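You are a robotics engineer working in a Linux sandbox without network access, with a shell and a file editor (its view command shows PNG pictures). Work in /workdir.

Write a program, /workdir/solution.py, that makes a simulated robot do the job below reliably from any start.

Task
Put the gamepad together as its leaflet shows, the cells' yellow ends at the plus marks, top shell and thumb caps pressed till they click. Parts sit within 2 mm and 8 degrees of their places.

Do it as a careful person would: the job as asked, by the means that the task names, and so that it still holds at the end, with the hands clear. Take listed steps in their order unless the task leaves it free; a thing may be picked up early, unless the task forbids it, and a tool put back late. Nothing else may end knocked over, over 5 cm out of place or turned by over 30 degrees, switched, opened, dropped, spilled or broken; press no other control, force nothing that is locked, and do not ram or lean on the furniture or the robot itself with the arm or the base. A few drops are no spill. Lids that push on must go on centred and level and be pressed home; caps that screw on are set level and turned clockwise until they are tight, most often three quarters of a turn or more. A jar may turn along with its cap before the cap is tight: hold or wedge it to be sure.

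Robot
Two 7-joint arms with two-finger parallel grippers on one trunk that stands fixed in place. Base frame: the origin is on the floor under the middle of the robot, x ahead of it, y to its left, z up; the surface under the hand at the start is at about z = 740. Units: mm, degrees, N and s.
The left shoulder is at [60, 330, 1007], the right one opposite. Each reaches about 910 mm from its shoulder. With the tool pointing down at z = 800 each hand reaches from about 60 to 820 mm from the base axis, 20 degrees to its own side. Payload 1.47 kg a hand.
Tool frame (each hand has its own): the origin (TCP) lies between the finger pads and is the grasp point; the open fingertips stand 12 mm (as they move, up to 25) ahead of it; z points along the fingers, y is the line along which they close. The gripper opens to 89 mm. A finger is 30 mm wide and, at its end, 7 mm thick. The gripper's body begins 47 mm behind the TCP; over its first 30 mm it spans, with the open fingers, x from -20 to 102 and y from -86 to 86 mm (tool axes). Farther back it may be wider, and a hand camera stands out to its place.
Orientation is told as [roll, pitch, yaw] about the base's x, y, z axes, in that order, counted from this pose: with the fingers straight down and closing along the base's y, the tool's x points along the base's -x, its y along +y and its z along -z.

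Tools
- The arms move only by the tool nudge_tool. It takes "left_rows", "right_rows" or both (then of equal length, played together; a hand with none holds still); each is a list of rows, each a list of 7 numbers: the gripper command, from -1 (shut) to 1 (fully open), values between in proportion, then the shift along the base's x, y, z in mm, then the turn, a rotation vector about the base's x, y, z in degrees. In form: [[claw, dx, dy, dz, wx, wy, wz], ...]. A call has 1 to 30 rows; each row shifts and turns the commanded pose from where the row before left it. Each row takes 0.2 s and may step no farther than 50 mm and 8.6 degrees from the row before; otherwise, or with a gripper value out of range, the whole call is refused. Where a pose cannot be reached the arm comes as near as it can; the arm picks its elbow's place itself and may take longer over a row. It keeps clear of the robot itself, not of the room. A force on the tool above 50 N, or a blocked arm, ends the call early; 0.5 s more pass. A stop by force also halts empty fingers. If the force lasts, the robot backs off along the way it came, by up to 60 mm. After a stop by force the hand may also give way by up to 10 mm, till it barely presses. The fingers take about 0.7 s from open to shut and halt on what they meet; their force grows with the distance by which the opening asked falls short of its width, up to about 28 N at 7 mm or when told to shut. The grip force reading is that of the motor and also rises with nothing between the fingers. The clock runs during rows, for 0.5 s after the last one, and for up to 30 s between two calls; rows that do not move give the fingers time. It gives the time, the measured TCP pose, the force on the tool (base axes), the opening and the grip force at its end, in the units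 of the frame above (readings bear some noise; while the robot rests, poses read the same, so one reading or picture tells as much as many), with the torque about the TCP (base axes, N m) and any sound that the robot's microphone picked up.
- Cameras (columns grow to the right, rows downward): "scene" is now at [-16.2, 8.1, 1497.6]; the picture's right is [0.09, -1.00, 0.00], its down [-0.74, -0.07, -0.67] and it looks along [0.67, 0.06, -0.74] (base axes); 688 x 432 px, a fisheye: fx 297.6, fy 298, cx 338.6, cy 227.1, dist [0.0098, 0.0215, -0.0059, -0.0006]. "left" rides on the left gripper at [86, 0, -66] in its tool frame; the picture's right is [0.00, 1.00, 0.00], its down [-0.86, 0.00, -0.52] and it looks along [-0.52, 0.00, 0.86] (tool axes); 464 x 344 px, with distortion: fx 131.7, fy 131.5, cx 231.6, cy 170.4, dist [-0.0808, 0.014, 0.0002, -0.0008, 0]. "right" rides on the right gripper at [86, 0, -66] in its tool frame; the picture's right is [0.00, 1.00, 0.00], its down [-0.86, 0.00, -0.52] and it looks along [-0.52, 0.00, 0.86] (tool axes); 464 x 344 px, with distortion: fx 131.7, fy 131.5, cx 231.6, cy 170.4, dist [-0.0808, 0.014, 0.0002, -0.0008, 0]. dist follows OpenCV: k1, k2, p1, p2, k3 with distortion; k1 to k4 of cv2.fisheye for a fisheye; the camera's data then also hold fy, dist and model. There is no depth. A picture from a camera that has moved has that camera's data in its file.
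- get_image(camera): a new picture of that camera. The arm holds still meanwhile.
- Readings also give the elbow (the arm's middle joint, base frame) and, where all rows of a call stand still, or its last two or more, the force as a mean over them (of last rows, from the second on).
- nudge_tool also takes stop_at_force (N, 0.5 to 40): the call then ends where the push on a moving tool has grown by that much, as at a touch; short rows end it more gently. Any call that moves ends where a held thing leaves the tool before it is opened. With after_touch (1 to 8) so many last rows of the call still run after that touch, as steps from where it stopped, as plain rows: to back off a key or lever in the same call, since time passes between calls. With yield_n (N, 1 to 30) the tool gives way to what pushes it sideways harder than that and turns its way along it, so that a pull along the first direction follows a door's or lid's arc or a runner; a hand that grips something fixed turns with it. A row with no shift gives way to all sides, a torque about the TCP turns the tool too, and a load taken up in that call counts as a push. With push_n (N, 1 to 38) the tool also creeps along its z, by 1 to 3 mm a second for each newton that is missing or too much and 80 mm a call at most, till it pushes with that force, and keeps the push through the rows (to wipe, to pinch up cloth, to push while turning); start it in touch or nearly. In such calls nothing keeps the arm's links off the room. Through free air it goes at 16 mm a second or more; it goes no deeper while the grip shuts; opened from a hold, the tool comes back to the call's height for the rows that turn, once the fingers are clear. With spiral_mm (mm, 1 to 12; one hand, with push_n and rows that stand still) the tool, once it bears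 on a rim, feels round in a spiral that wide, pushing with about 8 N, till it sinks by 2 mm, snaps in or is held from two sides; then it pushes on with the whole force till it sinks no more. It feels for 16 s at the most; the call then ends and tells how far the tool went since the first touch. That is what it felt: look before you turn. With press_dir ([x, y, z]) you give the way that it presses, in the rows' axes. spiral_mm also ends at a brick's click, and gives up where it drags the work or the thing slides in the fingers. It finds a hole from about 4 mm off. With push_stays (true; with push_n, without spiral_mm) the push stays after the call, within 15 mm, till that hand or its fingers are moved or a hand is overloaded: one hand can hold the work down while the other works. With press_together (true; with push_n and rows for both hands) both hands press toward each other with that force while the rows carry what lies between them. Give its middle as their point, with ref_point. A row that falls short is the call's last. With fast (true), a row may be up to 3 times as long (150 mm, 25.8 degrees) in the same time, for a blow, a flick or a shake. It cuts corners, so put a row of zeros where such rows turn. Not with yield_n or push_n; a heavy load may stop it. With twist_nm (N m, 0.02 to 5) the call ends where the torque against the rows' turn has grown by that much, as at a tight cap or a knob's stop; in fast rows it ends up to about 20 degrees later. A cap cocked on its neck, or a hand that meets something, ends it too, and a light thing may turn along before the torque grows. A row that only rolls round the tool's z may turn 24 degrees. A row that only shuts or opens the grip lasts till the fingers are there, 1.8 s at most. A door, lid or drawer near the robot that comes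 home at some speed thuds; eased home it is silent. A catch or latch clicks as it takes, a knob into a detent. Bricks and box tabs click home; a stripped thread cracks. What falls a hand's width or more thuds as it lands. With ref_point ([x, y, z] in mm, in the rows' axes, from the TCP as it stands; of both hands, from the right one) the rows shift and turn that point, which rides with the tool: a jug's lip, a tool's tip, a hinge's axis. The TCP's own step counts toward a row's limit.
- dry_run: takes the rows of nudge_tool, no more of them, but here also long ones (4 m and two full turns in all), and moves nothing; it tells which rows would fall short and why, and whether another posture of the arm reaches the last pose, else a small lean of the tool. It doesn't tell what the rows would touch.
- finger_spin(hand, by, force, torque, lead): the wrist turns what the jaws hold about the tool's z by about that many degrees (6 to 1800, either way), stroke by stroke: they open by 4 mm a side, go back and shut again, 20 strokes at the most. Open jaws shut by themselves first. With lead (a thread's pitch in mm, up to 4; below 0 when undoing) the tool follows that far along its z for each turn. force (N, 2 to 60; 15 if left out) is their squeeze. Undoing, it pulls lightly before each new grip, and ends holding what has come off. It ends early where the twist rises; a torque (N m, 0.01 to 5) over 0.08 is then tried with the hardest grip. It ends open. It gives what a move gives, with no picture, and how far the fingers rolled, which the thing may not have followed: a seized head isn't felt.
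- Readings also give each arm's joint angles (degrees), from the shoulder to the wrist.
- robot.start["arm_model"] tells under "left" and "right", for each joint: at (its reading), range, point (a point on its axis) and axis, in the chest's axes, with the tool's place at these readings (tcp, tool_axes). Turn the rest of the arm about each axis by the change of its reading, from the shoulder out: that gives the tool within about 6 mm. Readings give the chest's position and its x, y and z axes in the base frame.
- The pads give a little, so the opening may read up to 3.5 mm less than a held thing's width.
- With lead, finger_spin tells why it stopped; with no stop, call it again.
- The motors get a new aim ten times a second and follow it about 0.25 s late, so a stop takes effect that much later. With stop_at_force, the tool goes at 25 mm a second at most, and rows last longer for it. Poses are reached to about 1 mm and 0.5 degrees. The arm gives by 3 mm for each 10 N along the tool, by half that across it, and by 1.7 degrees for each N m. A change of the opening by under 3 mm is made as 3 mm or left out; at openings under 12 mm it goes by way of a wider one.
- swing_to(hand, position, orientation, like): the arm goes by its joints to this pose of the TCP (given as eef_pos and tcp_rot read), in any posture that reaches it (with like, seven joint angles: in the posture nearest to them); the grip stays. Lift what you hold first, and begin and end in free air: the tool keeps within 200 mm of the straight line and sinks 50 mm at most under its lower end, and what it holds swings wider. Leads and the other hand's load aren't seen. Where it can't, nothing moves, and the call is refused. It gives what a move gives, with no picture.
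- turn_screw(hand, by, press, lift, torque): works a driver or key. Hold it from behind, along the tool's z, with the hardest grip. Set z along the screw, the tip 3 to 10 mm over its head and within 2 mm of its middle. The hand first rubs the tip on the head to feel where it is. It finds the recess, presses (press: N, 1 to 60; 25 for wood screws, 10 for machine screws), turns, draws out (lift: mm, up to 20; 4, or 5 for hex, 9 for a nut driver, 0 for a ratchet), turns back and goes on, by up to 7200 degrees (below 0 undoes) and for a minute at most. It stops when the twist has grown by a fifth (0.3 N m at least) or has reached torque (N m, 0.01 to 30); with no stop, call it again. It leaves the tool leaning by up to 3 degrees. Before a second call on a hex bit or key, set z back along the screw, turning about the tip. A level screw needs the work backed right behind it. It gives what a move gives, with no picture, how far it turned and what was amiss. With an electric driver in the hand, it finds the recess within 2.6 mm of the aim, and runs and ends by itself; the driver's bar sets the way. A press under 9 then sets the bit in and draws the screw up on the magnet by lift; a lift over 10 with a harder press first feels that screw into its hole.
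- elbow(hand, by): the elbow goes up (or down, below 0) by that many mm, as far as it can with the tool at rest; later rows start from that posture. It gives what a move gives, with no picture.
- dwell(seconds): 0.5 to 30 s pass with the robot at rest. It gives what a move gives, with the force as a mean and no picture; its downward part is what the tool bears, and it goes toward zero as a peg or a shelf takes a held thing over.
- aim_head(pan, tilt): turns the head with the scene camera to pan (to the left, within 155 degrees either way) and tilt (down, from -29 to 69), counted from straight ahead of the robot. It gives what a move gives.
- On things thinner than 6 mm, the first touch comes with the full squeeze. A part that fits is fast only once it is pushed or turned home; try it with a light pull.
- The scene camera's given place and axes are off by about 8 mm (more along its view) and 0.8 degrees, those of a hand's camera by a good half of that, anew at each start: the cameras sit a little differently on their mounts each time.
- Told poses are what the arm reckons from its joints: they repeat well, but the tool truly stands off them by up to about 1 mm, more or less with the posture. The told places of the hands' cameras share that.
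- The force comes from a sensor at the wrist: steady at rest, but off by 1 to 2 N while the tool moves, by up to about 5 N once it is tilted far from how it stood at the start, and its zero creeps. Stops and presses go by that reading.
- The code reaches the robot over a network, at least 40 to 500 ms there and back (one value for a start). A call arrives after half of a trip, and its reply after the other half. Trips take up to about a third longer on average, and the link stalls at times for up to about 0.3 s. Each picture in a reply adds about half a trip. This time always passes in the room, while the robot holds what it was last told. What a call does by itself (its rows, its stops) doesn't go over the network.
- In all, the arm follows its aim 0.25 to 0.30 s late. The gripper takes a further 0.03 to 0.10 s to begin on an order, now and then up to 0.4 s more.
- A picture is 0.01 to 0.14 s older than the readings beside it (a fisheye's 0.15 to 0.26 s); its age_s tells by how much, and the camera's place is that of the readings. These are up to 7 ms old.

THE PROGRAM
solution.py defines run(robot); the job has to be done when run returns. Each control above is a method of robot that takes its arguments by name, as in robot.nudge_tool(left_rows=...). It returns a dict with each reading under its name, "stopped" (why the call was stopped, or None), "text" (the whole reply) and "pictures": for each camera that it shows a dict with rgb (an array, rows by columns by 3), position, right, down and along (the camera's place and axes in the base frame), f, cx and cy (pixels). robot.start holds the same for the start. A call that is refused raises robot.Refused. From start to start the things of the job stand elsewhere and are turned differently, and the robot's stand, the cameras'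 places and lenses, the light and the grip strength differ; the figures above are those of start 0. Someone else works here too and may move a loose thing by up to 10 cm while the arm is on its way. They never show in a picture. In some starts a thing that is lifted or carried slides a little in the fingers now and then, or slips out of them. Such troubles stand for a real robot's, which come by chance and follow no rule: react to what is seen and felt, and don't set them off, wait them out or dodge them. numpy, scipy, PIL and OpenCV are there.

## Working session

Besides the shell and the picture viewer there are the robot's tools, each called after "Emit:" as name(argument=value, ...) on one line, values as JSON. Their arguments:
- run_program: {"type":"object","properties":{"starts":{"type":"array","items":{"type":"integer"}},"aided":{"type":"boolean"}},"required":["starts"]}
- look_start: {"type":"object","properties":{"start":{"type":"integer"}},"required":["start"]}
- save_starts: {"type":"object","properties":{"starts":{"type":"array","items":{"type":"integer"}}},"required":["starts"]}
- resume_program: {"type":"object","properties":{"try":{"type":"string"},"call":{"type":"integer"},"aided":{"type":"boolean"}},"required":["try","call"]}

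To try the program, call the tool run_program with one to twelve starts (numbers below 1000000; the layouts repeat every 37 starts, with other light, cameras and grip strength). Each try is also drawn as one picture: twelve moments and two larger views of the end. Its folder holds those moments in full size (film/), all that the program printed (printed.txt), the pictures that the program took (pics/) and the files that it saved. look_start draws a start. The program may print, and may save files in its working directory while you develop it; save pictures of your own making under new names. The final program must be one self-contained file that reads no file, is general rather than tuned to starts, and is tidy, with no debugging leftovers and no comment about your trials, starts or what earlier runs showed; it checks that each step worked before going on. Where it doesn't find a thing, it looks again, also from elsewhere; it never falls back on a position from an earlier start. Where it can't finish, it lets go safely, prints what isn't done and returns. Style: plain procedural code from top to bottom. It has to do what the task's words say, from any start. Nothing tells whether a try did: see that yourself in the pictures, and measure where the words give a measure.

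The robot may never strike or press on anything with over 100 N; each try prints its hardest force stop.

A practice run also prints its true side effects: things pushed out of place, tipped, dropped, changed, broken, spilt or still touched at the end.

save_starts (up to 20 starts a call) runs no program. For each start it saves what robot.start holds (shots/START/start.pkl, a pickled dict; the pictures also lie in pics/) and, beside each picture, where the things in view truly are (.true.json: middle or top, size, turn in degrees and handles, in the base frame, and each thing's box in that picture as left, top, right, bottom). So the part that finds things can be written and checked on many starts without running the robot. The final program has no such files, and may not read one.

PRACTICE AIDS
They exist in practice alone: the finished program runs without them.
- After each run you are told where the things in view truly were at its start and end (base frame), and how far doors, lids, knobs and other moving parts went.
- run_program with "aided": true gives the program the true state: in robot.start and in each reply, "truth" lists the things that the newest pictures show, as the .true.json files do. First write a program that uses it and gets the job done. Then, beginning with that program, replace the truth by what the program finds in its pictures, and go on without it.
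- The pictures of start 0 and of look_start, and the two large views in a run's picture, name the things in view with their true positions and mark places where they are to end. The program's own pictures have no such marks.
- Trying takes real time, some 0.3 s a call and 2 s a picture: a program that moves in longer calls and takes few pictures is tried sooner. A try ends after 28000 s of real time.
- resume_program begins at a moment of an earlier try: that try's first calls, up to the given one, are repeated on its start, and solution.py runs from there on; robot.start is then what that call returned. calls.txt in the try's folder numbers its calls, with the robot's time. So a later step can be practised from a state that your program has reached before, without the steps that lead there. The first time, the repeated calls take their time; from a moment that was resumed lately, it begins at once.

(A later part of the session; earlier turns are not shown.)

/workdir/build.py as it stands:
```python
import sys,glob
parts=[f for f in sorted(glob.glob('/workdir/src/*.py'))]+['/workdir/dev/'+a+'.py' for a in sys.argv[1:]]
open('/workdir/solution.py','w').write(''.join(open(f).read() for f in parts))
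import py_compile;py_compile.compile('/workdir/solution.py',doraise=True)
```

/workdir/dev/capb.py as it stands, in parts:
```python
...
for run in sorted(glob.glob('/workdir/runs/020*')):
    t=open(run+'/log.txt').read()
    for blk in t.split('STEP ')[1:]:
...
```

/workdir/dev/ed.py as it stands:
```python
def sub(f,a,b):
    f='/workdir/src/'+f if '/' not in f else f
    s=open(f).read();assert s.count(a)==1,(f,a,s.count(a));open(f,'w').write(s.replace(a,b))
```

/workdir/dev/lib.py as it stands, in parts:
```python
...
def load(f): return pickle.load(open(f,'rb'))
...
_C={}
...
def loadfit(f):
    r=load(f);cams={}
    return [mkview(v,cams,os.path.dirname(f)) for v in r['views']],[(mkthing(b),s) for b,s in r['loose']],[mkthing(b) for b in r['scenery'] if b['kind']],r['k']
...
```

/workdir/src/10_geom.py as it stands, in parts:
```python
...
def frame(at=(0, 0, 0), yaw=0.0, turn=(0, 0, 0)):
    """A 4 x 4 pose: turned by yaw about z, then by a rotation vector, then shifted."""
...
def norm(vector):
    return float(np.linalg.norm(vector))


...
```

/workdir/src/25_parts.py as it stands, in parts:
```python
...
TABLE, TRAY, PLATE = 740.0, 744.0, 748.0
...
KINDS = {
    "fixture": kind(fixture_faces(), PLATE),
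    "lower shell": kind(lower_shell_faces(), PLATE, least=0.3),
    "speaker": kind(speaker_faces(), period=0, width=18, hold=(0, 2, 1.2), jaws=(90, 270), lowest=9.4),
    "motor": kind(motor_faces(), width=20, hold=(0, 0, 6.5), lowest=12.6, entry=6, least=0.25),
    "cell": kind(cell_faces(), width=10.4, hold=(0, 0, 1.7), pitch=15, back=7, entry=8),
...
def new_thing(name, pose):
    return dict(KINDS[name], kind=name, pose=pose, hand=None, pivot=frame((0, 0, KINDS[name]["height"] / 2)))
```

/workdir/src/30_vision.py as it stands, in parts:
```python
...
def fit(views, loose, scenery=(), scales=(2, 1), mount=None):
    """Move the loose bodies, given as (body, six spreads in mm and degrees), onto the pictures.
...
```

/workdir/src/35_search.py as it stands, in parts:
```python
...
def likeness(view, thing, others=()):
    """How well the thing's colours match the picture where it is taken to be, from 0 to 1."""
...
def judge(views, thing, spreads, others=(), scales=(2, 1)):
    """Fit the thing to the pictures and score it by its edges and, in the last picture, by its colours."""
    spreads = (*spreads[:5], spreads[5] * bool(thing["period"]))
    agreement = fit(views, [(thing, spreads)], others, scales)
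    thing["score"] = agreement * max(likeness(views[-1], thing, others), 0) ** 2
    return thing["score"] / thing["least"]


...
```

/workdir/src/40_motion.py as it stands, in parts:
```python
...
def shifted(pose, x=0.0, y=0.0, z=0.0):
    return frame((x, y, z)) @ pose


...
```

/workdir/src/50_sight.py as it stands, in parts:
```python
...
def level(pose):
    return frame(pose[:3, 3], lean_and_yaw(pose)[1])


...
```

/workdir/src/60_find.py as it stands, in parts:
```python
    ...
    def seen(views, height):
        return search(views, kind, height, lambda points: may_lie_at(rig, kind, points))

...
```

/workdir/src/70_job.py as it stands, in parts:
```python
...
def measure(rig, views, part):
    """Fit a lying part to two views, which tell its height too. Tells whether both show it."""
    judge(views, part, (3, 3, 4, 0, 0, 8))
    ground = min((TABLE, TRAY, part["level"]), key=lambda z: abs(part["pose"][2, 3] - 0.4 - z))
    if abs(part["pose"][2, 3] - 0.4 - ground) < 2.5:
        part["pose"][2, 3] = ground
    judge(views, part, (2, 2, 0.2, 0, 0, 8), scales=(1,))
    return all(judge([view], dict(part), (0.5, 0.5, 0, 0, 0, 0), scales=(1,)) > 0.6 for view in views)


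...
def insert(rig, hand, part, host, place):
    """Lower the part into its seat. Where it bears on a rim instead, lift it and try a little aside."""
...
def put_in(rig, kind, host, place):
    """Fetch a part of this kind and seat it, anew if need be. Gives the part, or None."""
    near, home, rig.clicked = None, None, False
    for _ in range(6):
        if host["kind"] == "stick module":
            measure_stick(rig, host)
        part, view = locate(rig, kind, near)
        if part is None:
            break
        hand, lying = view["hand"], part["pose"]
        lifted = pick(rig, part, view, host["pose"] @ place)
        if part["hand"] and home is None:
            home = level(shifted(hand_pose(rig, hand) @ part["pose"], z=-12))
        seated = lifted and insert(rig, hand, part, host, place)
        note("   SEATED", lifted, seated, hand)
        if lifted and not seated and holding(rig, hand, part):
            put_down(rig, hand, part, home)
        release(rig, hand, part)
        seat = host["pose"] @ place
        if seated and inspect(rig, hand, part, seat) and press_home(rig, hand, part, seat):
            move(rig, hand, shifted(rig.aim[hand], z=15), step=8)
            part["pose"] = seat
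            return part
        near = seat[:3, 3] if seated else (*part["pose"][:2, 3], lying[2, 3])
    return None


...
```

```bash
cd /workdir && cat src/20_models.py && ls runs && ls runs/024* | head -40
```

```text
# ---------------------------------------------------------------- what the things look like
# Each thing's frame lies in its underside: x to the player's right, y away from the player.

PALE, WHITE, STEEL, GOLD = (0.98, 0.97, 0.94), (1.1, 1.1, 1.1), (1.0, 1.0, 1.0), (0.85, 0.62, 0.2)
SLATE, COAL, GREEN = (0.42, 0.44, 0.5), (0.22, 0.22, 0.24), (0.25, 0.5, 0.32)
TEAL, YELLOW, BLUE = (0.2, 0.62, 0.56), (1.0, 0.8, 0.22), (0.25, 0.42, 0.68)
ORANGE, RED, PURPLE = (0.85, 0.44, 0.22), (0.85, 0.27, 0.23), (0.47, 0.32, 0.68)
CHROME, BRASS, SHADE = (1.25, 1.25, 1.3), (1.05, 0.77, 0.2), (0.15, 0.2, 0.15)
CROSS = ((1, 0), (0, 1), (-1, 0), (0, -1))
FLOOR, RIM, POSTS, BOARD_TOP = 3.0, 11.8, 14.7, 2.2


def shell_outline():
    half = np.vstack([circle(32.6, -20, 5.6, 90, 17), circle(58.07, -26.34, 18.42, 191, 366),
                      [(70.3, 12.3)], circle(61.07, 35.88, 8.55, 0, 90)])
    return np.vstack([half, half[::-1] * (-1, 1)])


def fixture_faces():
    faces = block(oblong(0, 1, 87.25, 56.6), -8, 0.3, PALE)
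    for side in (-1, 1):
        for x, y in ((76.4, 22.4), (39.9, 50.75), (20.05, -20.85)):
            faces += solid(circle(side * x, y, 5.8), [(0, 0), (0, 7.2), (-0.8, 8.2)], COAL)
    return faces


def lower_shell_faces():
    def ring(x, y, radius, top):
        return swept(circle(x, y, radius), [(1.9, FLOOR), (1.9, top), (0.3, top), (0, top - 1), (0, FLOOR)], SLATE)

    outline = shell_outline()
    faces = (swept(outline, [(0, 0), (0, RIM), (-2.3, RIM)], SLATE) + flat(grown(outline, -2.3), FLOOR, SLATE)
             + swept(outline, [(-2.3, RIM), (-2.3, FLOOR)], COAL) + ring(0, 1.7, 9.7, 7.1))
    for side in (-1, 1):
        faces += ring(side * 57.5, -26.45, 10.6, 8.9) + block(circle(side * 56.9, 35.6, 2.55), FLOOR, POSTS, SLATE)
        faces += block(circle(side * 52, 0.6, 4), FLOOR, POSTS, SLATE)
        faces += solid(circle(side * 52, 0.6, 1.63), [(0, POSTS), (0, 17.8), (-0.8, 20.3)], SLATE)
        slot = side * 27
        for end in (-1, 1):
            faces += block(oblong(slot + end * 23.5, 24.6, 0.66, 4.9), FLOOR, 10.7, SLATE, STEEL)
            for y in (17.7, 31.5):
                faces += block(oblong(slot + end * 15, y, 1.8, 1), FLOOR, 8.65, COAL, SLATE)
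        for mark in ((slot + 18.9, 37, 2.2, 0.4), (slot + 18.9, 37, 0.4, 2.2), (slot + 21.7, 24.6, 1.2, 4.5)):
            faces += flat(oblong(*mark), FLOOR + 0.2, GOLD)
    return faces


def board_faces():
    def walls(outline):
        return swept(outline, [(1.55, BOARD_TOP), (1.55, 6.05), (0.4, 6.05), (0, 5.9), (0, BOARD_TOP)], WHITE)

    face = BOARD_TOP + 0.3
    faces = block(oblong(0, 0, 64.7, 24.9), 0, BOARD_TOP, GREEN) + walls(oblong(0, 15.9, 16.45, 5.05))
    faces += walls(oblong(-49, 8, 13.55, 13.55)) + walls(oblong(49, 8, 14, 14, 4.8))
    for x in (-10, 0, 10):
        faces += flat(circle(x, 15.9, 3), face, GOLD)
    for side in (-1, 1):
        faces += walls(oblong(side * 19, -11.3, 12.6, 11.25, 6.4))
        faces += flat(circle(side * 52, -15, 2.15), face, (0.1, 0.15, 0.1))
        for x, y in CROSS:
            faces += flat(circle(side * 49 + 8 * x, 8 + 8 * y, 3), face, GOLD)
        for strip in range(-2, 3):
            faces += flat(oblong(side * 19.85 + 2.5 * strip, -11.15, 0.7, 6), face, GOLD)
        for x, y in ((26, 13.85), (41, -17)):
            faces += block(oblong(side * x, y, 3.45, 3.45), BOARD_TOP, 3.5, COAL)
    return faces


def speaker_faces():
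    return (solid(circle(0, 0, 8.95), [(0, 0), (0, 8.65), (-0.7, 9.35)], ORANGE)
            + flat(circle(0, 0, 6.6), 9.45, (0.26, 0.26, 0.28)))


def motor_faces():
    return (block(circle(0, 0, 10.1), 0, 12.9, (0.8, 0.78, 0.72), CHROME)
            + block(circle(0, 0, 8.25, -12.75, 192.75), 14.65, 19.6, (0.8, 0.58, 0.13), BRASS))


def cell_faces():
    faces = (block(circle(0, 0, 5.15), -21.5, 9.2, BLUE) + block(circle(0, 0, 5.15), 9.2, 21.2, YELLOW)
             + block(circle(0, 0, 1.8), 21.2, 22.2, STEEL))
    return moved(faces, frame((0, 0, 5.15), turn=(0, 90, 0)))


def stick_faces():
    return (block(oblong(0, 0, 11.9, 10.4, 6), 0, 2.8, (0.17, 0.26, 0.5))
            + block(oblong(-1.2, -0.1, 6.5, 6.5), 2.8, 14.55, (0.85, 0.75, 0.68), CHROME)
            + flat(circle(-1.2, -0.1, 5.5), 14.65, (0.3, 0.2, 0.2))
            + block(oblong(-9.15, -0.1, 1.45, 4.4), 2.8, 13.75, TEAL)
            + block(oblong(-1.2, 7.85, 4.4, 1.45), 2.8, 13.75, TEAL)
            + block(oblong(7.3, -0.1, 2.2, 4.05), 2.8, 7.6, (0.25, 0.35, 0.45))
            + block(oblong(-1.2, -0.1, 1.15, 1.3), 14.55, 22.6, (0.36, 0.32, 0.32)))


def direction_pad_faces():
    return (block(oblong(0, 0, 12.85, 12.85), 0, 1.8, (0.27, 0.27, 0.28))
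            + block(circle(0, 0, 11.2), 1.8, 17.4, (0.3, 0.3, 0.31))
            + block(oblong(0, 0, 10.85, 3.5), 17.4, 20.15, (0.47, 0.48, 0.53))
            + block(oblong(0, 0, 3.5, 10.85), 17.4, 20.15, (0.47, 0.48, 0.53)))


def button_pad_faces():
    faces = block(oblong(0, 0, 13.45, 13.45, 3.9), 0, 2.05, (0.75, 0.75, 0.76))
    for (x, y), colour in zip(CROSS, ((1.0, 0.5, 0.2), TEAL, YELLOW, (0.3, 0.48, 0.8))):
        faces += solid(circle(8.45 * x, 8.45 * y, 4.05), [(0, 2.05), (0, 18.55), (-0.8, 20.45)], colour,
                       tuple(0.85 * value + 0.2 for value in colour))
    return faces


def menu_strip_faces():
    faces = block(oblong(0, 0, 15.85, 4.35), 0, 1.7, PURPLE) + block(oblong(0, 0, 12.5, 3), 1.7, 16.25, PURPLE)
    for x in (-10, 0, 10):
        faces += block(circle(x, 0, 2.7), 16.25, 18.6, PURPLE)
    return faces


def top_shell_faces():
    holes = [circle(-19, 4.5, 9.6), circle(19, 4.5, 9.6), circle(-48.95, 23.45, 12.65),
             np.vstack([circle(11.2, 31.4, 3.9, -90, 90), circle(-11.2, 31.4, 3.9, 90, 270)])]
    holes += [circle(48.95 + 8.55 * x, 23.45 + 8.55 * y, 4.9) for x, y in CROSS]
    faces = swept(shell_outline(), [(0.15, 0), (0.15, 20.9), (-0.25, 21.9)], WHITE)
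    faces += flat(grown(shell_outline(), -0.25), 21.9, WHITE, holes)
    for number, hole in enumerate(holes):
        faces += swept(hole, [(0, 21.9), (0, 19.9)], (0.9, 0.9, 0.9))
        faces += flat(grown(hole, 9), 12, SHADE) if number < 2 else flat(hole, 19.9, SHADE)
    return faces


def thumb_cap_faces():
    profile = [(-0.7, 0), (-0.7, 1.2), (-2, 3), (-4.5, 4.5), (-4.5, 9.5), (0, 10.6), (0, 13.5), (-1.15, 14.6)]
    return solid(circle(0, 0, 8.95), profile, RED)


def finger_faces():
    """One finger, with its tip at z = 0 and its pad in the plane y = 0."""
    return block(oblong(0, 3.3, 14.5, 3.3), 0.8, 42, COAL) + block(oblong(0, 10, 9, 3.4), 10, 42, COAL)
002_start1
004_start0
005_start0
006_start2
007_start2
008_start2
009_start2
010_start2
010_start3
010_start4
011_start10
011_start2
011_start21
011_start7
012_start21
013_start21
014_start21
015_start2
016_start2
017_start2
018_start10
019_start10
020_start13
020_start17
020_start21
020_start25
020_start30
020_start4
021_start17
022_start17
023_start17
024_start41
024_start50
024_start54
024_start62
runs/024_start41:
calls.txt
film
film.png
fit001.pkl
fit002.pkl
fit003.pkl
fit004.pkl
fit005.pkl
fit006.pkl
fit007.pkl
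fit008.pkl
fit009.pkl
fit010.pkl
fit011.pkl
fit012.pkl
fit013.pkl
fit014.pkl
fit015.pkl
fit016.pkl
fit017.pkl
fit018.pkl
fit019.pkl
fit020.pkl
fit021.pkl
fit022.pkl
fit023.pkl
fit024.pkl
fit025.pkl
fit026.pkl
fit027.pkl
fit028.pkl
fit029.pkl
fit030.pkl
fit031.pkl
fit032.pkl
fit033.pkl
fit034.pkl
fit035.pkl
log.txt
```

```bash
cd /workdir && export OMP_NUM_THREADS=1 OPENBLAS_NUM_THREADS=1 && cat > dev/tob.py <<'E'
# oblique view: agreement and likeness for the true part and for an absent one
from lib import *
import lib
NAMES={'speaker':'speaker','motor':'rumble motor','cell':'battery cell','board':'gamepad board','stick module':'plug-in stick module','direction pad':'direction pad','menu strip':'menu key strip','button pad':'button pad','top shell':'top shell','thumb cap':'red thumb cap'}
R={}
for run in [r for a in sys.argv[1:] for r in sorted(glob.glob(f'/workdir/runs/{a}*'))]:
    lib._C.clear();seen=[]
    for f in sorted(glob.glob(run+'/fit*.pkl')):
        r=load(f);b,sp=r['loose'][0];kd=b['kind']
        if kd not in NAMES or b['hand'] or len(r['views'])!=2 or sp[2] in(1,0): continue
        V,L,S,k=loadfit(f);T=[t for t in V[1]['truth'] if t['name']==NAMES[kd]]
        if not T: continue
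        t=min(T,key=lambda t:norm(t['centre'][:2]-b['pose'][:2,3]))
        if t['centre'] in seen or t['foot_top_z'][0]>KINDS[kd]['level']+2 or t['tilt']>2 or norm(t['centre'][:2]-b['pose'][:2,3])>6: continue
        seen.append(t['centre']);p0=frame((*t['centre'][:2],t['foot_top_z'][0]),t['yaw'])
        th=new_thing(kd,p0.copy());j=judge(V,th,(2,2,0.2,0,0,8))
        row=[j]
        for off in (0,1,2):
            t2=dict(th,pose=th['pose'].copy())
            if off: t2['pose']=shifted(t2['pose'],*(level(V[1]['tool'])[:3,:3]@np.array([(-28,0,0),(-8,0,0)][off-1])))
            a=fit(V[1:],[(t2,(0.5,0.5,0,0,0,0))],(),(1,));row+=[a,likeness(V[1],t2)]
        R.setdefault(kd,[]).append(row)
for kd,A in R.items():
    A=np.array(A);print(kd,len(A),'joint | a l | absent a l | 8mm off a l');print('  min',A.min(0).round(2),'\n  med',np.median(A,0).round(2),'\n  max',A.max(0).round(2))
E
cd dev && time python3 tob.py 020 024
```

```text
speaker 10 joint | a l | absent a l | 8mm off a l
  min [ 0.91  0.57  0.72 -0.2   0.05  0.03  0.24] 
  med [ 1.35  0.76  0.87 -0.02  0.19  0.18  0.35] 
  max [1.7  0.81 0.94 0.18 0.26 0.43 0.49]
motor 16 joint | a l | absent a l | 8mm off a l
  min [ 0.64  0.14  0.61 -0.21 -0.    0.22  0.53] 
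  med [1.82 0.73 0.85 0.32 0.27 0.46 0.71] 
  max [2.23 0.79 0.88 0.46 0.4  0.57 0.75]
cell 12 joint | a l | absent a l | 8mm off a l
  min [ 0.92  0.11  0.89 -0.15 -0.09 -0.01  0.41] 
  med [ 1.41  0.47  0.95 -0.04 -0.06  0.12  0.44] 
  max [1.59 0.67 0.97 0.16 0.03 0.21 0.48]
board 6 joint | a l | absent a l | 8mm off a l
  min [2.27 0.72 0.68 0.02 0.34 0.14 0.39] 
  med [3.54 0.74 0.85 0.07 0.4  0.17 0.46] 
  max [3.66 0.8  0.87 0.12 0.45 0.18 0.49]
stick module 12 joint | a l | absent a l | 8mm off a l
  min [ 1.29  0.73  0.85 -0.18 -0.02  0.1   0.51] 
  med [1.43 0.75 0.9  0.06 0.08 0.25 0.6 ] 
  max [1.64 0.78 0.93 0.15 0.18 0.35 0.67]
direction pad 6 joint | a l | absent a l | 8mm off a l
  min [ 1.28  0.55  0.85 -0.03  0.28  0.52  0.74] 
  med [1.56 0.65 0.91 0.03 0.31 0.55 0.79] 
  max [1.79 0.8  0.94 0.14 0.4  0.62 0.85]
menu strip 6 joint | a l | absent a l | 8mm off a l
  min [1.28 0.56 0.87 0.18 0.36 0.48 0.76] 
  med [1.46 0.65 0.92 0.3  0.41 0.54 0.78] 
  max [1.65 0.7  0.94 0.37 0.43 0.6  0.82]
button pad 6 joint | a l | absent a l | 8mm off a l
  min [ 0.95  0.27  0.89 -0.07  0.2   0.14  0.45] 
  med [ 1.    0.31  0.92 -0.01  0.21  0.22  0.52] 
  max [1.16 0.38 0.94 0.   0.22 0.28 0.57]
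top shell 5 joint | a l | absent a l | 8mm off a l
  min [1.35 0.85 0.8  0.06 0.3  0.14 0.54] 
  med [1.6  0.86 0.88 0.08 0.41 0.19 0.66] 
  max [1.64 0.9  0.89 0.1  0.46 0.4  0.79]
thumb cap 10 joint | a l | absent a l | 8mm off a l
  min [ 1.61  0.51  0.97 -0.2   0.01  0.31  0.81] 
  med [ 1.8   0.66  0.99 -0.05  0.04  0.37  0.82] 
  max [1.9  0.72 0.99 0.1  0.25 0.46 0.86]
real	0m15.482s
user	0m15.392s
sys	0m0.088s
```

```bash
cd /workdir && export OMP_NUM_THREADS=1 OPENBLAS_NUM_THREADS=1 && cat > dev/tz.py <<'E'
# two-view height: free fit and scores at the true level and 4 mm off
from lib import *
import lib
NAMES={'speaker':'speaker','motor':'rumble motor','cell':'battery cell','board':'gamepad board','stick module':'plug-in stick module','direction pad':'direction pad','menu strip':'menu key strip','button pad':'button pad','top shell':'top shell','thumb cap':'red thumb cap'}
R={}
for run in [r for a in sys.argv[1:] for r in sorted(glob.glob(f'/workdir/runs/{a}*'))]:
    lib._C.clear();seen=[]
    for f in sorted(glob.glob(run+'/fit*.pkl')):
        r=load(f);b,sp=r['loose'][0];kd=b['kind']
        if kd not in NAMES or b['hand'] or len(r['views'])!=2 or sp[2] in(1,0): continue
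        V,L,S,k=loadfit(f);T=[t for t in V[1]['truth'] if t['name']==NAMES[kd]]
        if not T: continue
        t=min(T,key=lambda t:norm(t['centre'][:2]-b['pose'][:2,3]))
        if t['centre'] in seen or t['foot_top_z'][0]>KINDS[kd]['level']+2 or t['tilt']>2 or norm(t['centre'][:2]-b['pose'][:2,3])>6: continue
        seen.append(t['centre']);p0=frame((*t['centre'][:2],t['foot_top_z'][0]),t['yaw'])
        row=[]
        for dz in (0,4):
            th=new_thing(kd,shifted(p0,z=dz));judge(V[:1],th,(3,3,0,0,0,8));judge(V,th,(3,3,4,0,0,8));row.append(th['pose'][2,3]-p0[2,3])
        for dz in (-4,0,4):
            th=new_thing(kd,shifted(p0,z=dz));row.append(fit(V,[(th,(3,3,0,0,0,8*bool(th['period'])))]))
        R.setdefault(kd,[]).append(row+[p0[2,3]])
for kd,A in R.items():
    A=np.array(A);print(kd,len(A),'dz',A[:,0].round(1),'from+4',A[:,1].round(1),'\n  gain over -4',(A[:,3]-A[:,2]).round(2),'over +4',(A[:,3]-A[:,4]).round(2),'levels',set(A[:,5].round()))
E
cd dev && time python3 tz.py 020 024
```

```text
speaker 10 dz [ 2.   1.5  0.6  0.2  1.1  0.3 -3.2 -3.3  0.2  0.4] from+4 [ 2.   1.4  0.9  0.4  1.2  0.3 -3.2 -3.3  0.2  0.4] 
  gain over -4 [ 0.18  0.12  0.15  0.09  0.14  0.13 -0.08 -0.11  0.1   0.11] over +4 [-0.01  0.04  0.08  0.09  0.07  0.09  0.24  0.23  0.11  0.11] levels {np.float64(744.0)}
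motor 16 dz [-0.2 -0.3 -0.6 -0.9 -1.2 -0.7  0.1 -3.6 -0.2 -0.3 -0.3 -0.9 -5.  -4.7 -0.4 -1.7] from+4 [ 0.1 -0.2 -0.5 -0.8 -1.2 -0.8  0.1 -2.7 -0.4 -0.3 -0.1 -0.8 -4.9 -4.6 -0.4 -1.9] 
  gain over -4 [ 0.07  0.05  0.01  0.03 -0.03  0.05  0.06 -0.04  0.    0.05  0.07  0.03 -0.06 -0.1   0.02 -0.03] over +4 [0.09 0.09 0.11 0.11 0.12 0.13 0.08 0.   0.13 0.1  0.12 0.12 0.13 0.11 0.12 0.12] levels {np.float64(744.0)}
cell 12 dz [ 0.   0.4  0.4  0.8  0.1  0.1 -0.   0.1  0.7  0.2 -1.7 -0.3] from+4 [ 0.1  0.5  0.6  0.9  0.2  0.2  0.   0.3  0.9  0.4 -1.6 -0.2] 
  gain over -4 [0.   0.02 0.03 0.02 0.03 0.04 0.02 0.01 0.04 0.03 0.01 0.04] over +4 [ 0.02  0.01  0.01  0.01 -0.01 -0.    0.03  0.02  0.01  0.01 -0.01  0.01] levels {np.float64(744.0)}
board 6 dz [-0.4  0.1 -0.8 -0.  -0.   0.3] from+4 [-0.4  0.1 -0.8 -0.1 -0.   0.3] 
  gain over -4 [0.19 0.26 0.16 0.17 0.24 0.21] over +4 [0.22 0.19 0.25 0.18 0.19 0.13] levels {np.float64(752.0)}
stick module 12 dz [2.5 1.1 3.  2.  1.6 1.9 1.3 1.1 2.4 2.1 1.2 1. ] from+4 [2.6 1.3 2.8 2.2 1.6 2.  1.3 1.  2.4 2.  1.4 0.9] 
  gain over -4 [0.13 0.07 0.11 0.09 0.1  0.08 0.09 0.05 0.11 0.1  0.09 0.08] over +4 [-0.02  0.07 -0.02  0.03  0.    0.02  0.05  0.07 -0.02  0.03  0.02  0.06] levels {np.float64(744.0)}
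direction pad 6 dz [1.5 0.9 1.8 1.5 2.  1.6] from+4 [1.7 0.9 2.1 1.4 2.2 1.7] 
  gain over -4 [0.06 0.05 0.06 0.05 0.06 0.04] over +4 [0.09 0.09 0.08 0.1  0.08 0.08] levels {np.float64(744.0)}
menu strip 6 dz [1.7 1.2 1.4 1.9 1.2 2. ] from+4 [2.2 1.2 1.9 1.9 1.5 2.2] 
  gain over -4 [0.03 0.02 0.01 0.01 0.04 0.05] over +4 [0.01 0.01 0.02 0.01 0.01 0.02] levels {np.float64(744.0)}
button pad 6 dz [0.8 2.3 0.9 0.4 2.2 1.2] from+4 [1.  2.8 0.9 0.6 2.3 1.4] 
  gain over -4 [0.05 0.01 0.03 0.02 0.04 0.05] over +4 [ 0.02 -0.    0.04  0.01  0.    0.02] levels {np.float64(744.0)}
top shell 5 dz [0.7 1.  0.4 0.3 0.7] from+4 [0.7 1.  0.5 0.4 0.7] 
  gain over -4 [0.22 0.23 0.35 0.18 0.22] over +4 [0.13 0.11 0.28 0.16 0.13] levels {np.float64(740.0)}
thumb cap 10 dz [ 0.6 -0.1  0.1  0.5 -0.  -0.5  0.4 -0.2  0.4  0.6] from+4 [ 0.7 -0.1  0.1  0.5  0.1 -0.4  0.5 -0.2  0.5  0.7] 
  gain over -4 [ 0.05 -0.01  0.04  0.02  0.03 -0.    0.04  0.01  0.04  0.02] over +4 [0.08 0.1  0.08 0.11 0.12 0.14 0.07 0.1  0.09 0.1 ] levels {np.float64(744.0)}
real	0m48.285s
user	0m48.031s
sys	0m0.096s
```

```bash
cd /workdir && export OMP_NUM_THREADS=1 OPENBLAS_NUM_THREADS=1 && cat > dev/mv.py <<'E'
# things that were moved by someone: where they lay afterwards
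import sys,glob,pickle,numpy as np
for run in [r for a in sys.argv[1:] for r in sorted(glob.glob(f'/workdir/runs/{a}*'))]:
    first={};said=set()
    for f in sorted(glob.glob(run+'/pic*.pkl')):
        T=pickle.load(open(f,'rb'))['truth'] or []
        for t in T:
            key=t['name'];c=np.array(t['centre'])
            L=first.setdefault(key,[])
            if not any(np.linalg.norm(c-x)<8 for x in L):
                n={'rumble motor':2,'battery cell':2,'plug-in stick module':2,'red thumb cap':2}.get(key,1)
                if len(L)>=n and t['foot_top_z'][0]<(753 if 'board' in key else 749.5): print(run.split('/')[-1],f[-7:-4],key,np.round(c),t['foot_top_z'],'tilt',t['tilt'],'was',np.round(L[:n]).tolist())
                L.append(c)
E
python3 dev/mv.py 01 02 | cut -c1-200; python3 - <<'E'
import pickle,glob
T=pickle.load(open(sorted(glob.glob('/workdir/runs/024_start54/pic*.pkl'))[2],'rb'))['truth']
for t in T: print(t['name'],t['centre'],t.get('size'),t['foot_top_z'],t['yaw'])
E
```

```text
012_start21 091 red thumb cap [ 733. -152.  751.] [744.0, 759.0] tilt 0 was [[772.0, -147.0, 751.0], [769.0, -199.0, 751.0]]
012_start21 093 red thumb cap [ 729. -178.  751.] [744.0, 759.0] tilt 0 was [[772.0, -147.0, 751.0], [769.0, -199.0, 751.0]]
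020_start17 055 speaker [567. 201. 745.] [740.0, 750.0] tilt 180 was [[565.0, 282.0, 749.0]]
020_start17 078 speaker [510. 197. 745.] [740.0, 750.0] tilt 180 was [[565.0, 282.0, 749.0]]
020_start30 064 rumble motor [610. 286. 754.] [744.0, 764.0] tilt 0 was [[638.0, 319.0, 754.0], [634.0, 267.0, 754.0]]
020_start4 259 top shell [813.  27. 751.] [740.0, 762.0] tilt 0 was [[768.0, -18.0, 751.0]]
020_start4 267 top shell [824.  31. 751.] [740.0, 762.0] tilt 0 was [[768.0, -18.0, 751.0]]
021_start17 057 rumble motor [607. 247. 754.] [744.0, 765.0] tilt 2 was [[601.0, 306.0, 754.0], [598.0, 254.0, 754.0]]
021_start17 062 speaker [588. 262. 749.] [744.0, 754.0] tilt 0 was [[565.0, 282.0, 749.0]]
021_start17 091 speaker [575. 273. 749.] [744.0, 754.0] tilt 0 was [[565.0, 282.0, 749.0]]
024_start41 073 rumble motor [689. 161. 754.] [744.0, 764.0] tilt 0 was [[717.0, 201.0, 754.0], [718.0, 149.0, 754.0]]
rumble motor [601.0, 306.0, 754.0] [20.0, 20.0, 20.0] [744.0, 764.0] -93.0
battery cell [531.0, 284.0, 749.0] [44.0, 10.0, 10.0] [744.0, 754.0] -93.0
rumble motor [598.0, 254.0, 754.0] [20.0, 20.0, 20.0] [744.0, 764.0] -93.0
battery cell [491.0, 286.0, 749.0] [44.0, 10.0, 10.0] [744.0, 754.0] -93.0
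speaker [565.0, 282.0, 749.0] [18.0, 18.0, 10.0] [744.0, 754.0] -93.0
gamepad board [707.0, 245.0, 755.0] [131.0, 49.0, 7.0] [752.0, 759.0] -82.0
plug-in stick module [652.0, -85.0, 756.0] [24.0, 21.0, 24.0] [744.0, 767.0] -99.0
plug-in stick module [643.0, -139.0, 756.0] [24.0, 21.0, 24.0] [744.0, 767.0] -99.0
direction pad [531.0, -67.0, 754.0] [26.0, 26.0, 21.0] [744.0, 765.0] -99.0
button pad [523.0, -120.0, 755.0] [27.0, 27.0, 21.0] [744.0, 765.0] -99.0
menu key strip [586.0, -102.0, 754.0] [32.0, 9.0, 20.0] [744.0, 764.0] -99.0
top shell [698.0, 82.0, 751.0] [153.0, 89.0, 22.0] [740.0, 762.0] -89.0
red thumb cap [715.0, -96.0, 751.0] [18.0, 18.0, 15.0] [744.0, 759.0] -99.0
red thumb cap [707.0, -147.0, 751.0] [18.0, 18.0, 15.0] [744.0, 759.0] -99.0
keys tray [620.0, -108.0, 744.0] [116.0, 256.0, 9.0] [740.0, 749.0] -99.0
lower shell [530.0, 80.0, 758.0] [153.0, 89.0, 20.0] [748.0, 768.0] -90.0
```

```bash
cd /workdir && python3 - <<'E'
import sys;sys.path.insert(0,'dev')
from ed import sub
sub('src/70_job.py','''    judge(views, part, (3, 3, 4, 0, 0, 8))
    ground = min((TABLE, TRAY, part["level"]), key=lambda z: abs(part["pose"][2, 3] - 0.4 - z))
    if abs(part["pose"][2, 3] - 0.4 - ground) < 2.5:
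        part["pose"][2, 3] = ground
    judge(views, part, (2, 2, 0.2, 0, 0, 8), scales=(1,))
    return all(judge([view], dict(part), (0.5, 0.5, 0, 0, 0, 0), scales=(1,)) > 0.6 for view in views)
''','''    expected = part["pose"][2, 3]
    judge(views, part, (3, 3, 4, 0, 0, 8))
    ground = min((TABLE, TRAY, part["level"]), key=lambda z: abs(part["pose"][2, 3] + expected - 2 * z))
    if abs(part["pose"][2, 3] - ground) < 4:
        part["pose"][2, 3] = ground
    return judge(views, part, (2, 2, 0.2, 0, 0, 8), scales=(1,)) > 0.45 and likeness(views[-1], part) > 0.52
''')
sub('src/70_job.py','''(*part["pose"][:2, 3], lying[2, 3])''','''(*part["pose"][:2, 3], lying[2, 3] - 2 * lifted)''')
E
cat > dev/sm.py <<'E'
# usage: sm.py runprefix  - one line per step that was not plain
import sys,glob,re
for run in [r for a in sys.argv[1:] for r in sorted(glob.glob(f'/workdir/runs/{a}*'))]:
    t=open(run+'/log.txt').read();print('==',run.split('/')[-1],open(run+'/printed.txt').read().strip()[-150:],re.findall(r' t ([\d.]+) real (\d+)',t)[-1:])
    plain=[]
    for blk in t.split('STEP ')[1:]:
        L=blk.split('\n');name,call=re.match(r'(.*) call (\d+)',L[0]).groups();o=[];ns=0
        for l in L[1:]:
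            l=l.strip()
            if l.startswith('TOUCH'): o.append('t'+l.split()[-2])
            elif l.startswith('PROBE'): o.append('p'+l.split()[1])
            elif l.startswith(('FAILED','NOTE')): o.append(re.sub(r'\s+',' ',l))
            elif l.startswith('SEARCH') and l.split('[')[1].count(',')==0:
                ns+=1
                if ns>1: o.append('s'+l.split()[-1])
            elif l.startswith('SEATED False'): o.append('NOLIFT')
            elif l.startswith('SEATED True False'): o.append('NOSEAT')
            elif 'left the tool' in l: o.append('DROP'+l.split(' F[')[0].split('|')[0])
            elif 'heard' in l: o.append(l.split('heard:')[1].split()[0].upper())
            elif 'stopped' in l and 'touch' not in l: o.append('STOP('+l.split('hand):')[-1][:50]+')')
        if len(o)==2 and o[0][0]=='t' and o[1][0]=='p': plain.append(f'{o[0][1:]}/{o[1][1:]}')
        else: print(f' {name} c{call}:',' '.join(o)[:500])
    print(' plain',*plain)
E
python3 build.py hooks
```

```text
(no output)
```

Emit:
run_program(starts=[41,50,54,62], aided=true)

```text
start 41: the program ran to its end; ended at 199 s after 81 calls; force stops 0; side effects: none; picture: runs/025_start41/film.png
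truly, at the start (base frame, mm): rumble motor middle [717.0, 201.0, 754.0], turned -89.0 degrees; battery cell middle [649.0, 175.0, 749.0], turned -89.0 degrees; rumble motor middle [718.0, 149.0, 754.0], turned -89.0 degrees; battery cell middle [609.0, 174.0, 749.0], turned -89.0 degrees; speaker middle [684.0, 175.0, 749.0], turned -89.0 degrees; gamepad board middle [808.0, 189.0, 755.0], turned -80.0 degrees; plug-in stick module middle [706.0, -165.0, 756.0], turned -88.0 degrees; plug-in stick module middle [707.0, -219.0, 756.0], turned -88.0 degrees; direction pad middle [584.0, -169.0, 754.0], turned -88.0 degrees; button pad middle [586.0, -223.0, 755.0], turned -88.0 degrees; menu key strip middle [645.0, -194.0, 754.0], turned -88.0 degrees; top shell middle [768.0, -18.0, 751.0], turned -87.0 degrees; red thumb cap middle [770.0, -165.0, 751.0], turned -88.0 degrees; green plug middle [591.0, -325.0, 746.0], turned -180.0 degrees; yellow plug middle [634.0, -325.0, 746.0], turned -180.0 degrees; red plug middle [677.0, -325.0, 746.0], turned -180.0 degrees
truly, at the end (base frame, mm): rumble motor middle [717.0, 201.0, 754.0], turned -89.0 degrees; battery cell middle [649.0, 175.0, 749.0], turned -89.0 degrees; rumble motor middle [718.0, 149.0, 754.0], turned -89.0 degrees; battery cell middle [609.0, 174.0, 749.0], turned -89.0 degrees; speaker middle [684.0, 175.0, 749.0], turned -89.0 degrees; gamepad board middle [808.0, 189.0, 755.0], turned -80.0 degrees; plug-in stick module middle [706.0, -165.0, 756.0], turned -88.0 degrees; plug-in stick module middle [707.0, -219.0, 756.0], turned -88.0 degrees; direction pad middle [584.0, -169.0, 754.0], turned -88.0 degrees; button pad middle [586.0, -223.0, 755.0], turned -88.0 degrees; menu key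 strip middle [645.0, -194.0, 754.0], turned -88.0 degrees; top shell middle [768.0, -18.0, 751.0], turned -87.0 degrees; red thumb cap middle [771.0, -217.0, 751.0], turned -88.0 degrees; green plug middle [591.0, -325.0, 746.0], turned -180.0 degrees; yellow plug middle [634.0, -325.0, 746.0], turned -180.0 degrees; red plug middle [677.0, -325.0, 746.0], turned -180.0 degrees
Not put in: speaker, left motor, right motor, left cell, right cell, board, left stick, right stick, direction pad, menu strip, button pad, top shell, left cap, right cap

start 50: the program ran to its end; ended at 185 s after 81 calls; force stops 0; side effects: none; picture: runs/025_start50/film.png
truly, at the start (base frame, mm): rumble motor middle [671.0, 193.0, 754.0], turned -108.0 degrees; battery cell middle [598.0, 189.0, 749.0], turned -108.0 degrees; rumble motor middle [655.0, 143.0, 754.0], turned -108.0 degrees; battery cell middle [560.0, 201.0, 749.0], turned -108.0 degrees; gamepad board middle [771.0, 153.0, 755.0], turned -113.0 degrees; plug-in stick module middle [650.0, -180.0, 756.0], turned -92.0 degrees; plug-in stick module middle [649.0, -234.0, 756.0], turned -92.0 degrees; direction pad middle [528.0, -176.0, 754.0], turned -92.0 degrees; button pad middle [527.0, -230.0, 755.0], turned -92.0 degrees; menu key strip middle [588.0, -205.0, 754.0], turned -92.0 degrees; top shell middle [737.0, -31.0, 751.0], turned 12.0 degrees; green plug middle [541.0, -325.0, 746.0], turned -180.0 degrees; yellow plug middle [584.0, -325.0, 746.0], turned -180.0 degrees; keys tray middle [622.0, -206.0, 744.0], turned -92.0 degrees; red plug middle [627.0, -325.0, 746.0], turned -180.0 degrees; inner parts tray middle [609.0, 185.0, 744.0], turned -108.0 degrees
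truly, at the end (base frame, mm): rumble motor middle [671.0, 193.0, 754.0], turned -108.0 degrees; battery cell middle [598.0, 189.0, 749.0], turned -108.0 degrees; rumble motor middle [655.0, 143.0, 754.0], turned -108.0 degrees; battery cell middle [560.0, 201.0, 749.0], turned -108.0 degrees; speaker middle [630.0, 179.0, 749.0], turned -108.0 degrees; gamepad board middle [771.0, 153.0, 755.0], turned -113.0 degrees; plug-in stick module middle [650.0, -180.0, 756.0], turned -92.0 degrees; plug-in stick module middle [649.0, -234.0, 756.0], turned -92.0 degrees; direction pad middle [528.0, -176.0, 754.0], turned -92.0 degrees; button pad middle [527.0, -230.0, 755.0], turned -92.0 degrees; menu key strip middle [588.0, -205.0, 754.0], turned -92.0 degrees; top shell middle [737.0, -31.0, 751.0], turned 12.0 degrees; red thumb cap middle [714.0, -183.0, 751.0], turned -92.0 degrees; red thumb cap middle [713.0, -235.0, 751.0], turned -92.0 degrees; green plug middle [541.0, -325.0, 746.0], turned -180.0 degrees; yellow plug middle [584.0, -325.0, 746.0], turned -180.0 degrees
Not put in: speaker, left motor, right motor, left cell, right cell, board, left stick, right stick, direction pad, menu strip, button pad, top shell, left cap, right cap

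start 54: the program ran to its end; ended at 209 s after 115 calls; force stops 0; side effects: none; picture: runs/025_start54/film.png
truly, at the start (base frame, mm): rumble motor middle [601.0, 306.0, 754.0], turned -93.0 degrees; battery cell middle [531.0, 284.0, 749.0], turned -93.0 degrees; rumble motor middle [598.0, 254.0, 754.0], turned -93.0 degrees; battery cell middle [491.0, 286.0, 749.0], turned -93.0 degrees; speaker middle [565.0, 282.0, 749.0], turned -93.0 degrees; gamepad board middle [707.0, 245.0, 755.0], turned -82.0 degrees; plug-in stick module middle [652.0, -85.0, 756.0], turned -99.0 degrees; plug-in stick module middle [643.0, -139.0, 756.0], turned -99.0 degrees; direction pad middle [531.0, -67.0, 754.0], turned -99.0 degrees; button pad middle [523.0, -120.0, 755.0], turned -99.0 degrees; menu key strip middle [586.0, -102.0, 754.0], turned -99.0 degrees; top shell middle [698.0, 82.0, 751.0], turned -89.0 degrees; red thumb cap middle [715.0, -96.0, 751.0], turned -99.0 degrees; red thumb cap middle [707.0, -147.0, 751.0], turned -99.0 degrees; inner parts tray middle [543.0, 283.0, 744.0], turned -93.0 degrees; lower shell middle [530.0, 80.0, 758.0], turned -90.0 degrees
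truly, at the end (base frame, mm): rumble motor middle [504.0, 137.0, 761.0], turned -88.0 degrees; rumble motor middle [598.0, 254.0, 754.0], turned -93.0 degrees; battery cell middle [491.0, 286.0, 749.0], turned -93.0 degrees; speaker middle [532.0, 80.0, 756.0], turned -96.0 degrees; gamepad board middle [707.0, 245.0, 755.0], turned -82.0 degrees; direction pad middle [531.0, -67.0, 754.0], turned -99.0 degrees; button pad middle [523.0, -120.0, 755.0], turned -99.0 degrees; top shell middle [698.0, 82.0, 751.0], turned -89.0 degrees; red thumb cap middle [707.0, -147.0, 751.0], turned -99.0 degrees; green plug middle [491.0, -225.0, 746.0], turned 180.0 degrees; inner parts tray middle [543.0, 283.0, 744.0], turned -93.0 degrees; yellow plug middle [534.0, -225.0, 746.0], turned 180.0 degrees; red plug middle [577.0, -225.0, 746.0], turned 180.0 degrees; blue plug middle [620.0, -225.0, 746.0], turned 180.0 degrees; lower shell middle [530.0, 80.0, 758.0], turned -90.0 degrees; board rest middle [706.0, 246.0, 746.0], turned -82.0 degrees
Not put in: left motor, right motor, left cell, right cell, board, left stick, right stick, direction pad, menu strip, button pad, top shell, left cap, right cap

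start 62: the program ran to its end; ended at 306 s after 158 calls; force stops 0; side effects: none; picture: runs/025_start62/film.png
truly, at the start (base frame, mm): rumble motor middle [694.0, 120.0, 754.0], turned -95.0 degrees; battery cell middle [624.0, 100.0, 749.0], turned -95.0 degrees; rumble motor middle [690.0, 68.0, 754.0], turned -95.0 degrees; battery cell middle [584.0, 103.0, 749.0], turned -95.0 degrees; speaker middle [658.0, 97.0, 749.0], turned -95.0 degrees; gamepad board middle [783.0, 55.0, 755.0], turned -99.0 degrees; plug-in stick module middle [714.0, -266.0, 756.0], turned -89.0 degrees; plug-in stick module middle [715.0, -320.0, 756.0], turned -89.0 degrees; direction pad middle [592.0, -268.0, 754.0], turned -89.0 degrees; button pad middle [593.0, -322.0, 755.0], turned -89.0 degrees; menu key strip middle [653.0, -294.0, 754.0], turned -89.0 degrees; top shell middle [781.0, -111.0, 751.0], turned -91.0 degrees; red thumb cap middle [778.0, -265.0, 751.0], turned -89.0 degrees; red thumb cap middle [779.0, -317.0, 751.0], turned -89.0 degrees; green plug middle [591.0, -425.0, 746.0], turned -180.0 degrees; yellow plug middle [634.0, -425.0, 746.0], turned -180.0 degrees
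truly, at the end (base frame, mm): rumble motor middle [694.0, 120.0, 754.0], turned -95.0 degrees; battery cell middle [624.0, 100.0, 749.0], turned -95.0 degrees; rumble motor middle [654.0, 95.0, 754.0], turned -91.0 degrees; battery cell middle [584.0, 103.0, 749.0], turned -95.0 degrees; gamepad board middle [783.0, 55.0, 755.0], turned -99.0 degrees; plug-in stick module middle [714.0, -266.0, 756.0], turned -89.0 degrees; plug-in stick module middle [715.0, -320.0, 756.0], turned -89.0 degrees; direction pad middle [592.0, -268.0, 754.0], turned -89.0 degrees; button pad middle [593.0, -322.0, 755.0], turned -89.0 degrees; menu key strip middle [653.0, -294.0, 754.0], turned -89.0 degrees; top shell middle [781.0, -111.0, 751.0], turned -91.0 degrees; red thumb cap middle [778.0, -265.0, 751.0], turned -89.0 degrees; red thumb cap middle [779.0, -317.0, 751.0], turned -89.0 degrees; green plug middle [591.0, -425.0, 746.0], turned -180.0 degrees; yellow plug middle [634.0, -425.0, 746.0], turned -180.0 degrees; red plug middle [677.0, -425.0, 746.0], turned -180.0 degrees
Not put in: left motor, right motor, left cell, right cell, board, left stick, right stick, direction pad, menu strip, button pad, top shell, left cap, right cap
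```

```bash
cd /workdir && cat runs/025_start41/log.txt | cut -c1-220 | head -60; echo; sed -n '/STEP left motor/,$p' runs/025_start54/log.txt | cut -c1-200 | head -50
```

```text
   SEARCH lower shell [4, 6, 8, 11, 13, 15] [628.3 -20.0 748.0 | 0.0 0.0 -89.9] 1.56
   SEARCH lower shell [18] [627.2 -19.0 748.0 | 0.0 0.0 -90.1] 0.94
   SEARCH lower shell [20] [627.5 -18.4 748.0 | 0.0 0.0 -89.9] 1.27
   SEARCH lower shell [22] [627.0 -19.1 748.0 | 0.0 0.0 -90.1] 0.87
   SEARCH lower shell [25] [629.4 -20.3 748.0 | 0.0 0.0 -90.1] 1.85
   SEARCH lower shell [28] [626.9 -19.3 748.0 | 0.0 0.0 -90.1] 0.87
   SEARCH lower shell [30] [627.5 -19.7 748.0 | 0.0 0.0 -89.8] 1.77
   SEARCH lower shell [32] [627.2 -19.1 748.0 | 0.0 0.0 -90.0] 0.91
   SEARCH lower shell [34] [624.4 -18.0 748.0 | 0.0 0.0 -90.0] 1.68
   SEARCH lower shell [36] [626.5 -19.4 748.0 | 0.0 0.0 -90.0] 0.87
   SEARCH lower shell [38] [632.7 -17.4 748.0 | 0.0 0.0 -90.1] 1.6
   SEARCH lower shell [40] [627.3 -18.9 748.0 | 0.0 0.0 -90.1] 0.83
   SEARCH lower shell [42] none
   SEARCH lower shell [44] none
   SEARCH lower shell [46] [624.3 -19.2 748.0 | 0.0 0.0 -90.2] 1.71
   SEARCH lower shell [48] [626.7 -19.0 748.0 | 0.0 0.0 -90.1] 0.94
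   SEARCH lower shell [50] [843.5 -191.8 748.0 | 0.0 0.0 88.4] 0.75
   SEARCH lower shell [52] none
   SEARCH lower shell [54] [630.8 -19.3 748.0 | 0.0 0.0 -89.1] 1.75
   SEARCH lower shell [56] [627.4 -18.9 748.0 | 0.0 0.0 -90.0] 0.98
   SEARCH lower shell [58] [631.7 -19.4 748.0 | 0.0 0.0 -89.5] 1.48
   SEARCH lower shell [60] [626.8 -18.9 748.0 | 0.0 0.0 -90.1] 0.87
   SEARCH lower shell [63] none
   SEARCH lower shell [65] none
   SEARCH lower shell [67] [626.3 -19.1 748.0 | 0.0 0.0 -89.8] 1.74
   SEARCH lower shell [70] [627.1 -19.2 748.0 | 0.0 0.0 -90.0] 0.95
   SEARCH lower shell [73] none
   SEARCH lower shell [75] none
   SEARCH lower shell [77] [632.4 -19.9 748.0 | 0.0 0.0 -89.8] 1.77
   SEARCH lower shell [80] [627.0 -19.2 748.0 | 0.0 0.0 -90.0] 0.88

STEP left motor call 67 t 133.2 real 264
   SEARCH motor [4, 6, 8, 11, 13, 15] [601.1 305.8 744.0 | 0.0 0.0 -84.2] 2.39
   SEARCH motor [69] [601.0 306.5 744.0 | 0.0 0.0 -92.8] 2.11
   fit010 0.74 motor [600.8 306.5 743.3 | 0.0 0.0 -92.0] d[0.0, -0.2, -0.7, 0.0, 0.0, 0.8]
      JUDGE 2.25
   fit011 0.72 motor [600.8 306.4 743.8 | 0.0 0.0 -91.6] d[0.0, -0.0, -0.2, 0.0, 0.0, 0.3]
      JUDGE 2.19
  c72 [600.7 305.7 792.6 | 0.0 0.0 88.2] F[0.1, -0.2, 0.1] w30.8 {'stop_at_force': 5} 
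  c73 [600.7 306.1 775.3 | 0.0 0.0 88.2] F[0.1, -0.1, 0.1] w30.8 {'stop_at_force': 5} 
  c74 [600.6 306.1 775.4 | 0.0 0.1 88.2] F[-0.3, -0.2, 0.1] w19.5  
   fit012 0.83 lower shell [530.4 80.0 748.5 | 0.0 -0.1 -90.0] d[-0.2, -0.2, 0.5, 0.1, 0.0, -0.2]
   fit013 0.39 motor held [0.3 0.1 -31.7 | 0.3 0.5 178.9] d[0.1, 0.0, -0.1, 0.4, 0.5, -1.3]
      JUDGE 1.16
  c79 [504.1 136.7 786.4 | 0.5 -0.1 91.2] F[0.0, -0.2, -0.2] w19.5 {'stop_at_force': 3} 
   TOUCH [ 0.2 -0.1] 3.7 3.3
   SEATED True True left
  c80 [504.4 136.6 786.5 | 0.5 -0.3 91.2] F[0.0, -0.2, 0.1] w24.6  
   fit014 0.49 motor [502.3 136.9 747.9 | -3.5 4.7 -83.1] d[-0.1, -0.8, -3.1, -4.9, -3.2, 6.9]
      JUDGE 1.37
   SEARCH motor [86] [503.1 137.5 751.0 | 0.0 0.0 -78.9] 1.96
   fit015 0.28 motor [503.3 138.0 743.3 | 0.0 0.0 -81.4] d[-0.5, 0.4, -7.7, 0.0, 0.0, -2.5]
      JUDGE 0.30
   fit016 0.28 motor [503.3 138.0 744.0 | 0.0 0.0 -81.9] d[0.0, -0.0, -0.0, 0.0, 0.0, -0.6]
      JUDGE 0.30
   SEATED False False left
  c89 [503.0 138.1 805.8 | 0.0 -0.1 101.3] F[-0.1, -0.3, 0.0] w35.9  
   SEARCH motor [92] [503.0 137.7 751.0 | 0.0 0.0 -74.4] 2.03
   fit017 0.26 motor [503.0 138.0 744.6 | 0.0 0.0 -76.2] d[-0.3, 0.1, -6.4, 0.0, 0.0, -1.8]
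      JUDGE 0.25
   fit018 0.26 motor [503.0 138.1 744.0 | 0.0 0.0 -77.8] d[-0.1, 0.0, -0.0, 0.0, 0.0, -1.6]
      JUDGE 0.25
   SEATED False False left
  c95 [503.1 137.6 806.0 | 0.1 -0.1 105.5] F[0.0, -0.1, 0.0] w36.3  
   SEARCH motor [98] [503.1 137.6 751.0 | 0.0 0.0 -70.7] 1.88
   fit019 0.24 motor [503.3 137.9 744.6 | 0.0 0.0 -73.4] d[-0.2, 0.2, -6.4, 0.0, 0.0, -2.7]
      JUDGE 0.26
   fit020 0.24 motor [503.3 137.9 744.0 | 0.0 0.0 -74.8] d[-0.0, 0.0, 0.0, 0.0, 0.0, -1.4]
      JUDGE 0.26
   SEATED False False left
  c101 [503.3 137.7 805.5 | -0.0 0.1 109.3] F[-0.1, -0.4, 0.0] w35.5  
   SEARCH motor [104] [503.0 137.6 751.0 | 0.0 0.0 -83.0] 1.77
   fit021 0.27 motor [503.2 138.0 744.7 | 0.0 0.0 -80.5] d[-0.4, 0.2, -6.3, 0.0, 0.0, 2.5]
      JUDGE 0.36
   fit022 0.27 motor [503.2 138.1 744.0 | 0.0 0.0 -80.7] d[-0.0, -0.0, 0.0, 0.0, 0.0, -0.2]
      JUDGE 0.35
   SEATED False False left
  c107 [503.3 137.2 805.9 | -0.1 0.1 97.0] F[-0.1, -0.3, 0.3] w35.5  
   SEARCH motor [110] [503.2 137.5 751.0 | 0.0 0.0 -77.7] 1.88
   fit023 0.27 motor [503.4 138.0 744.0 | 0.0 0.0 -80.8] d[-0.4, 0.3, -7.0, 0.0, 0.0, -3.1]
      JUDGE 0.24
```

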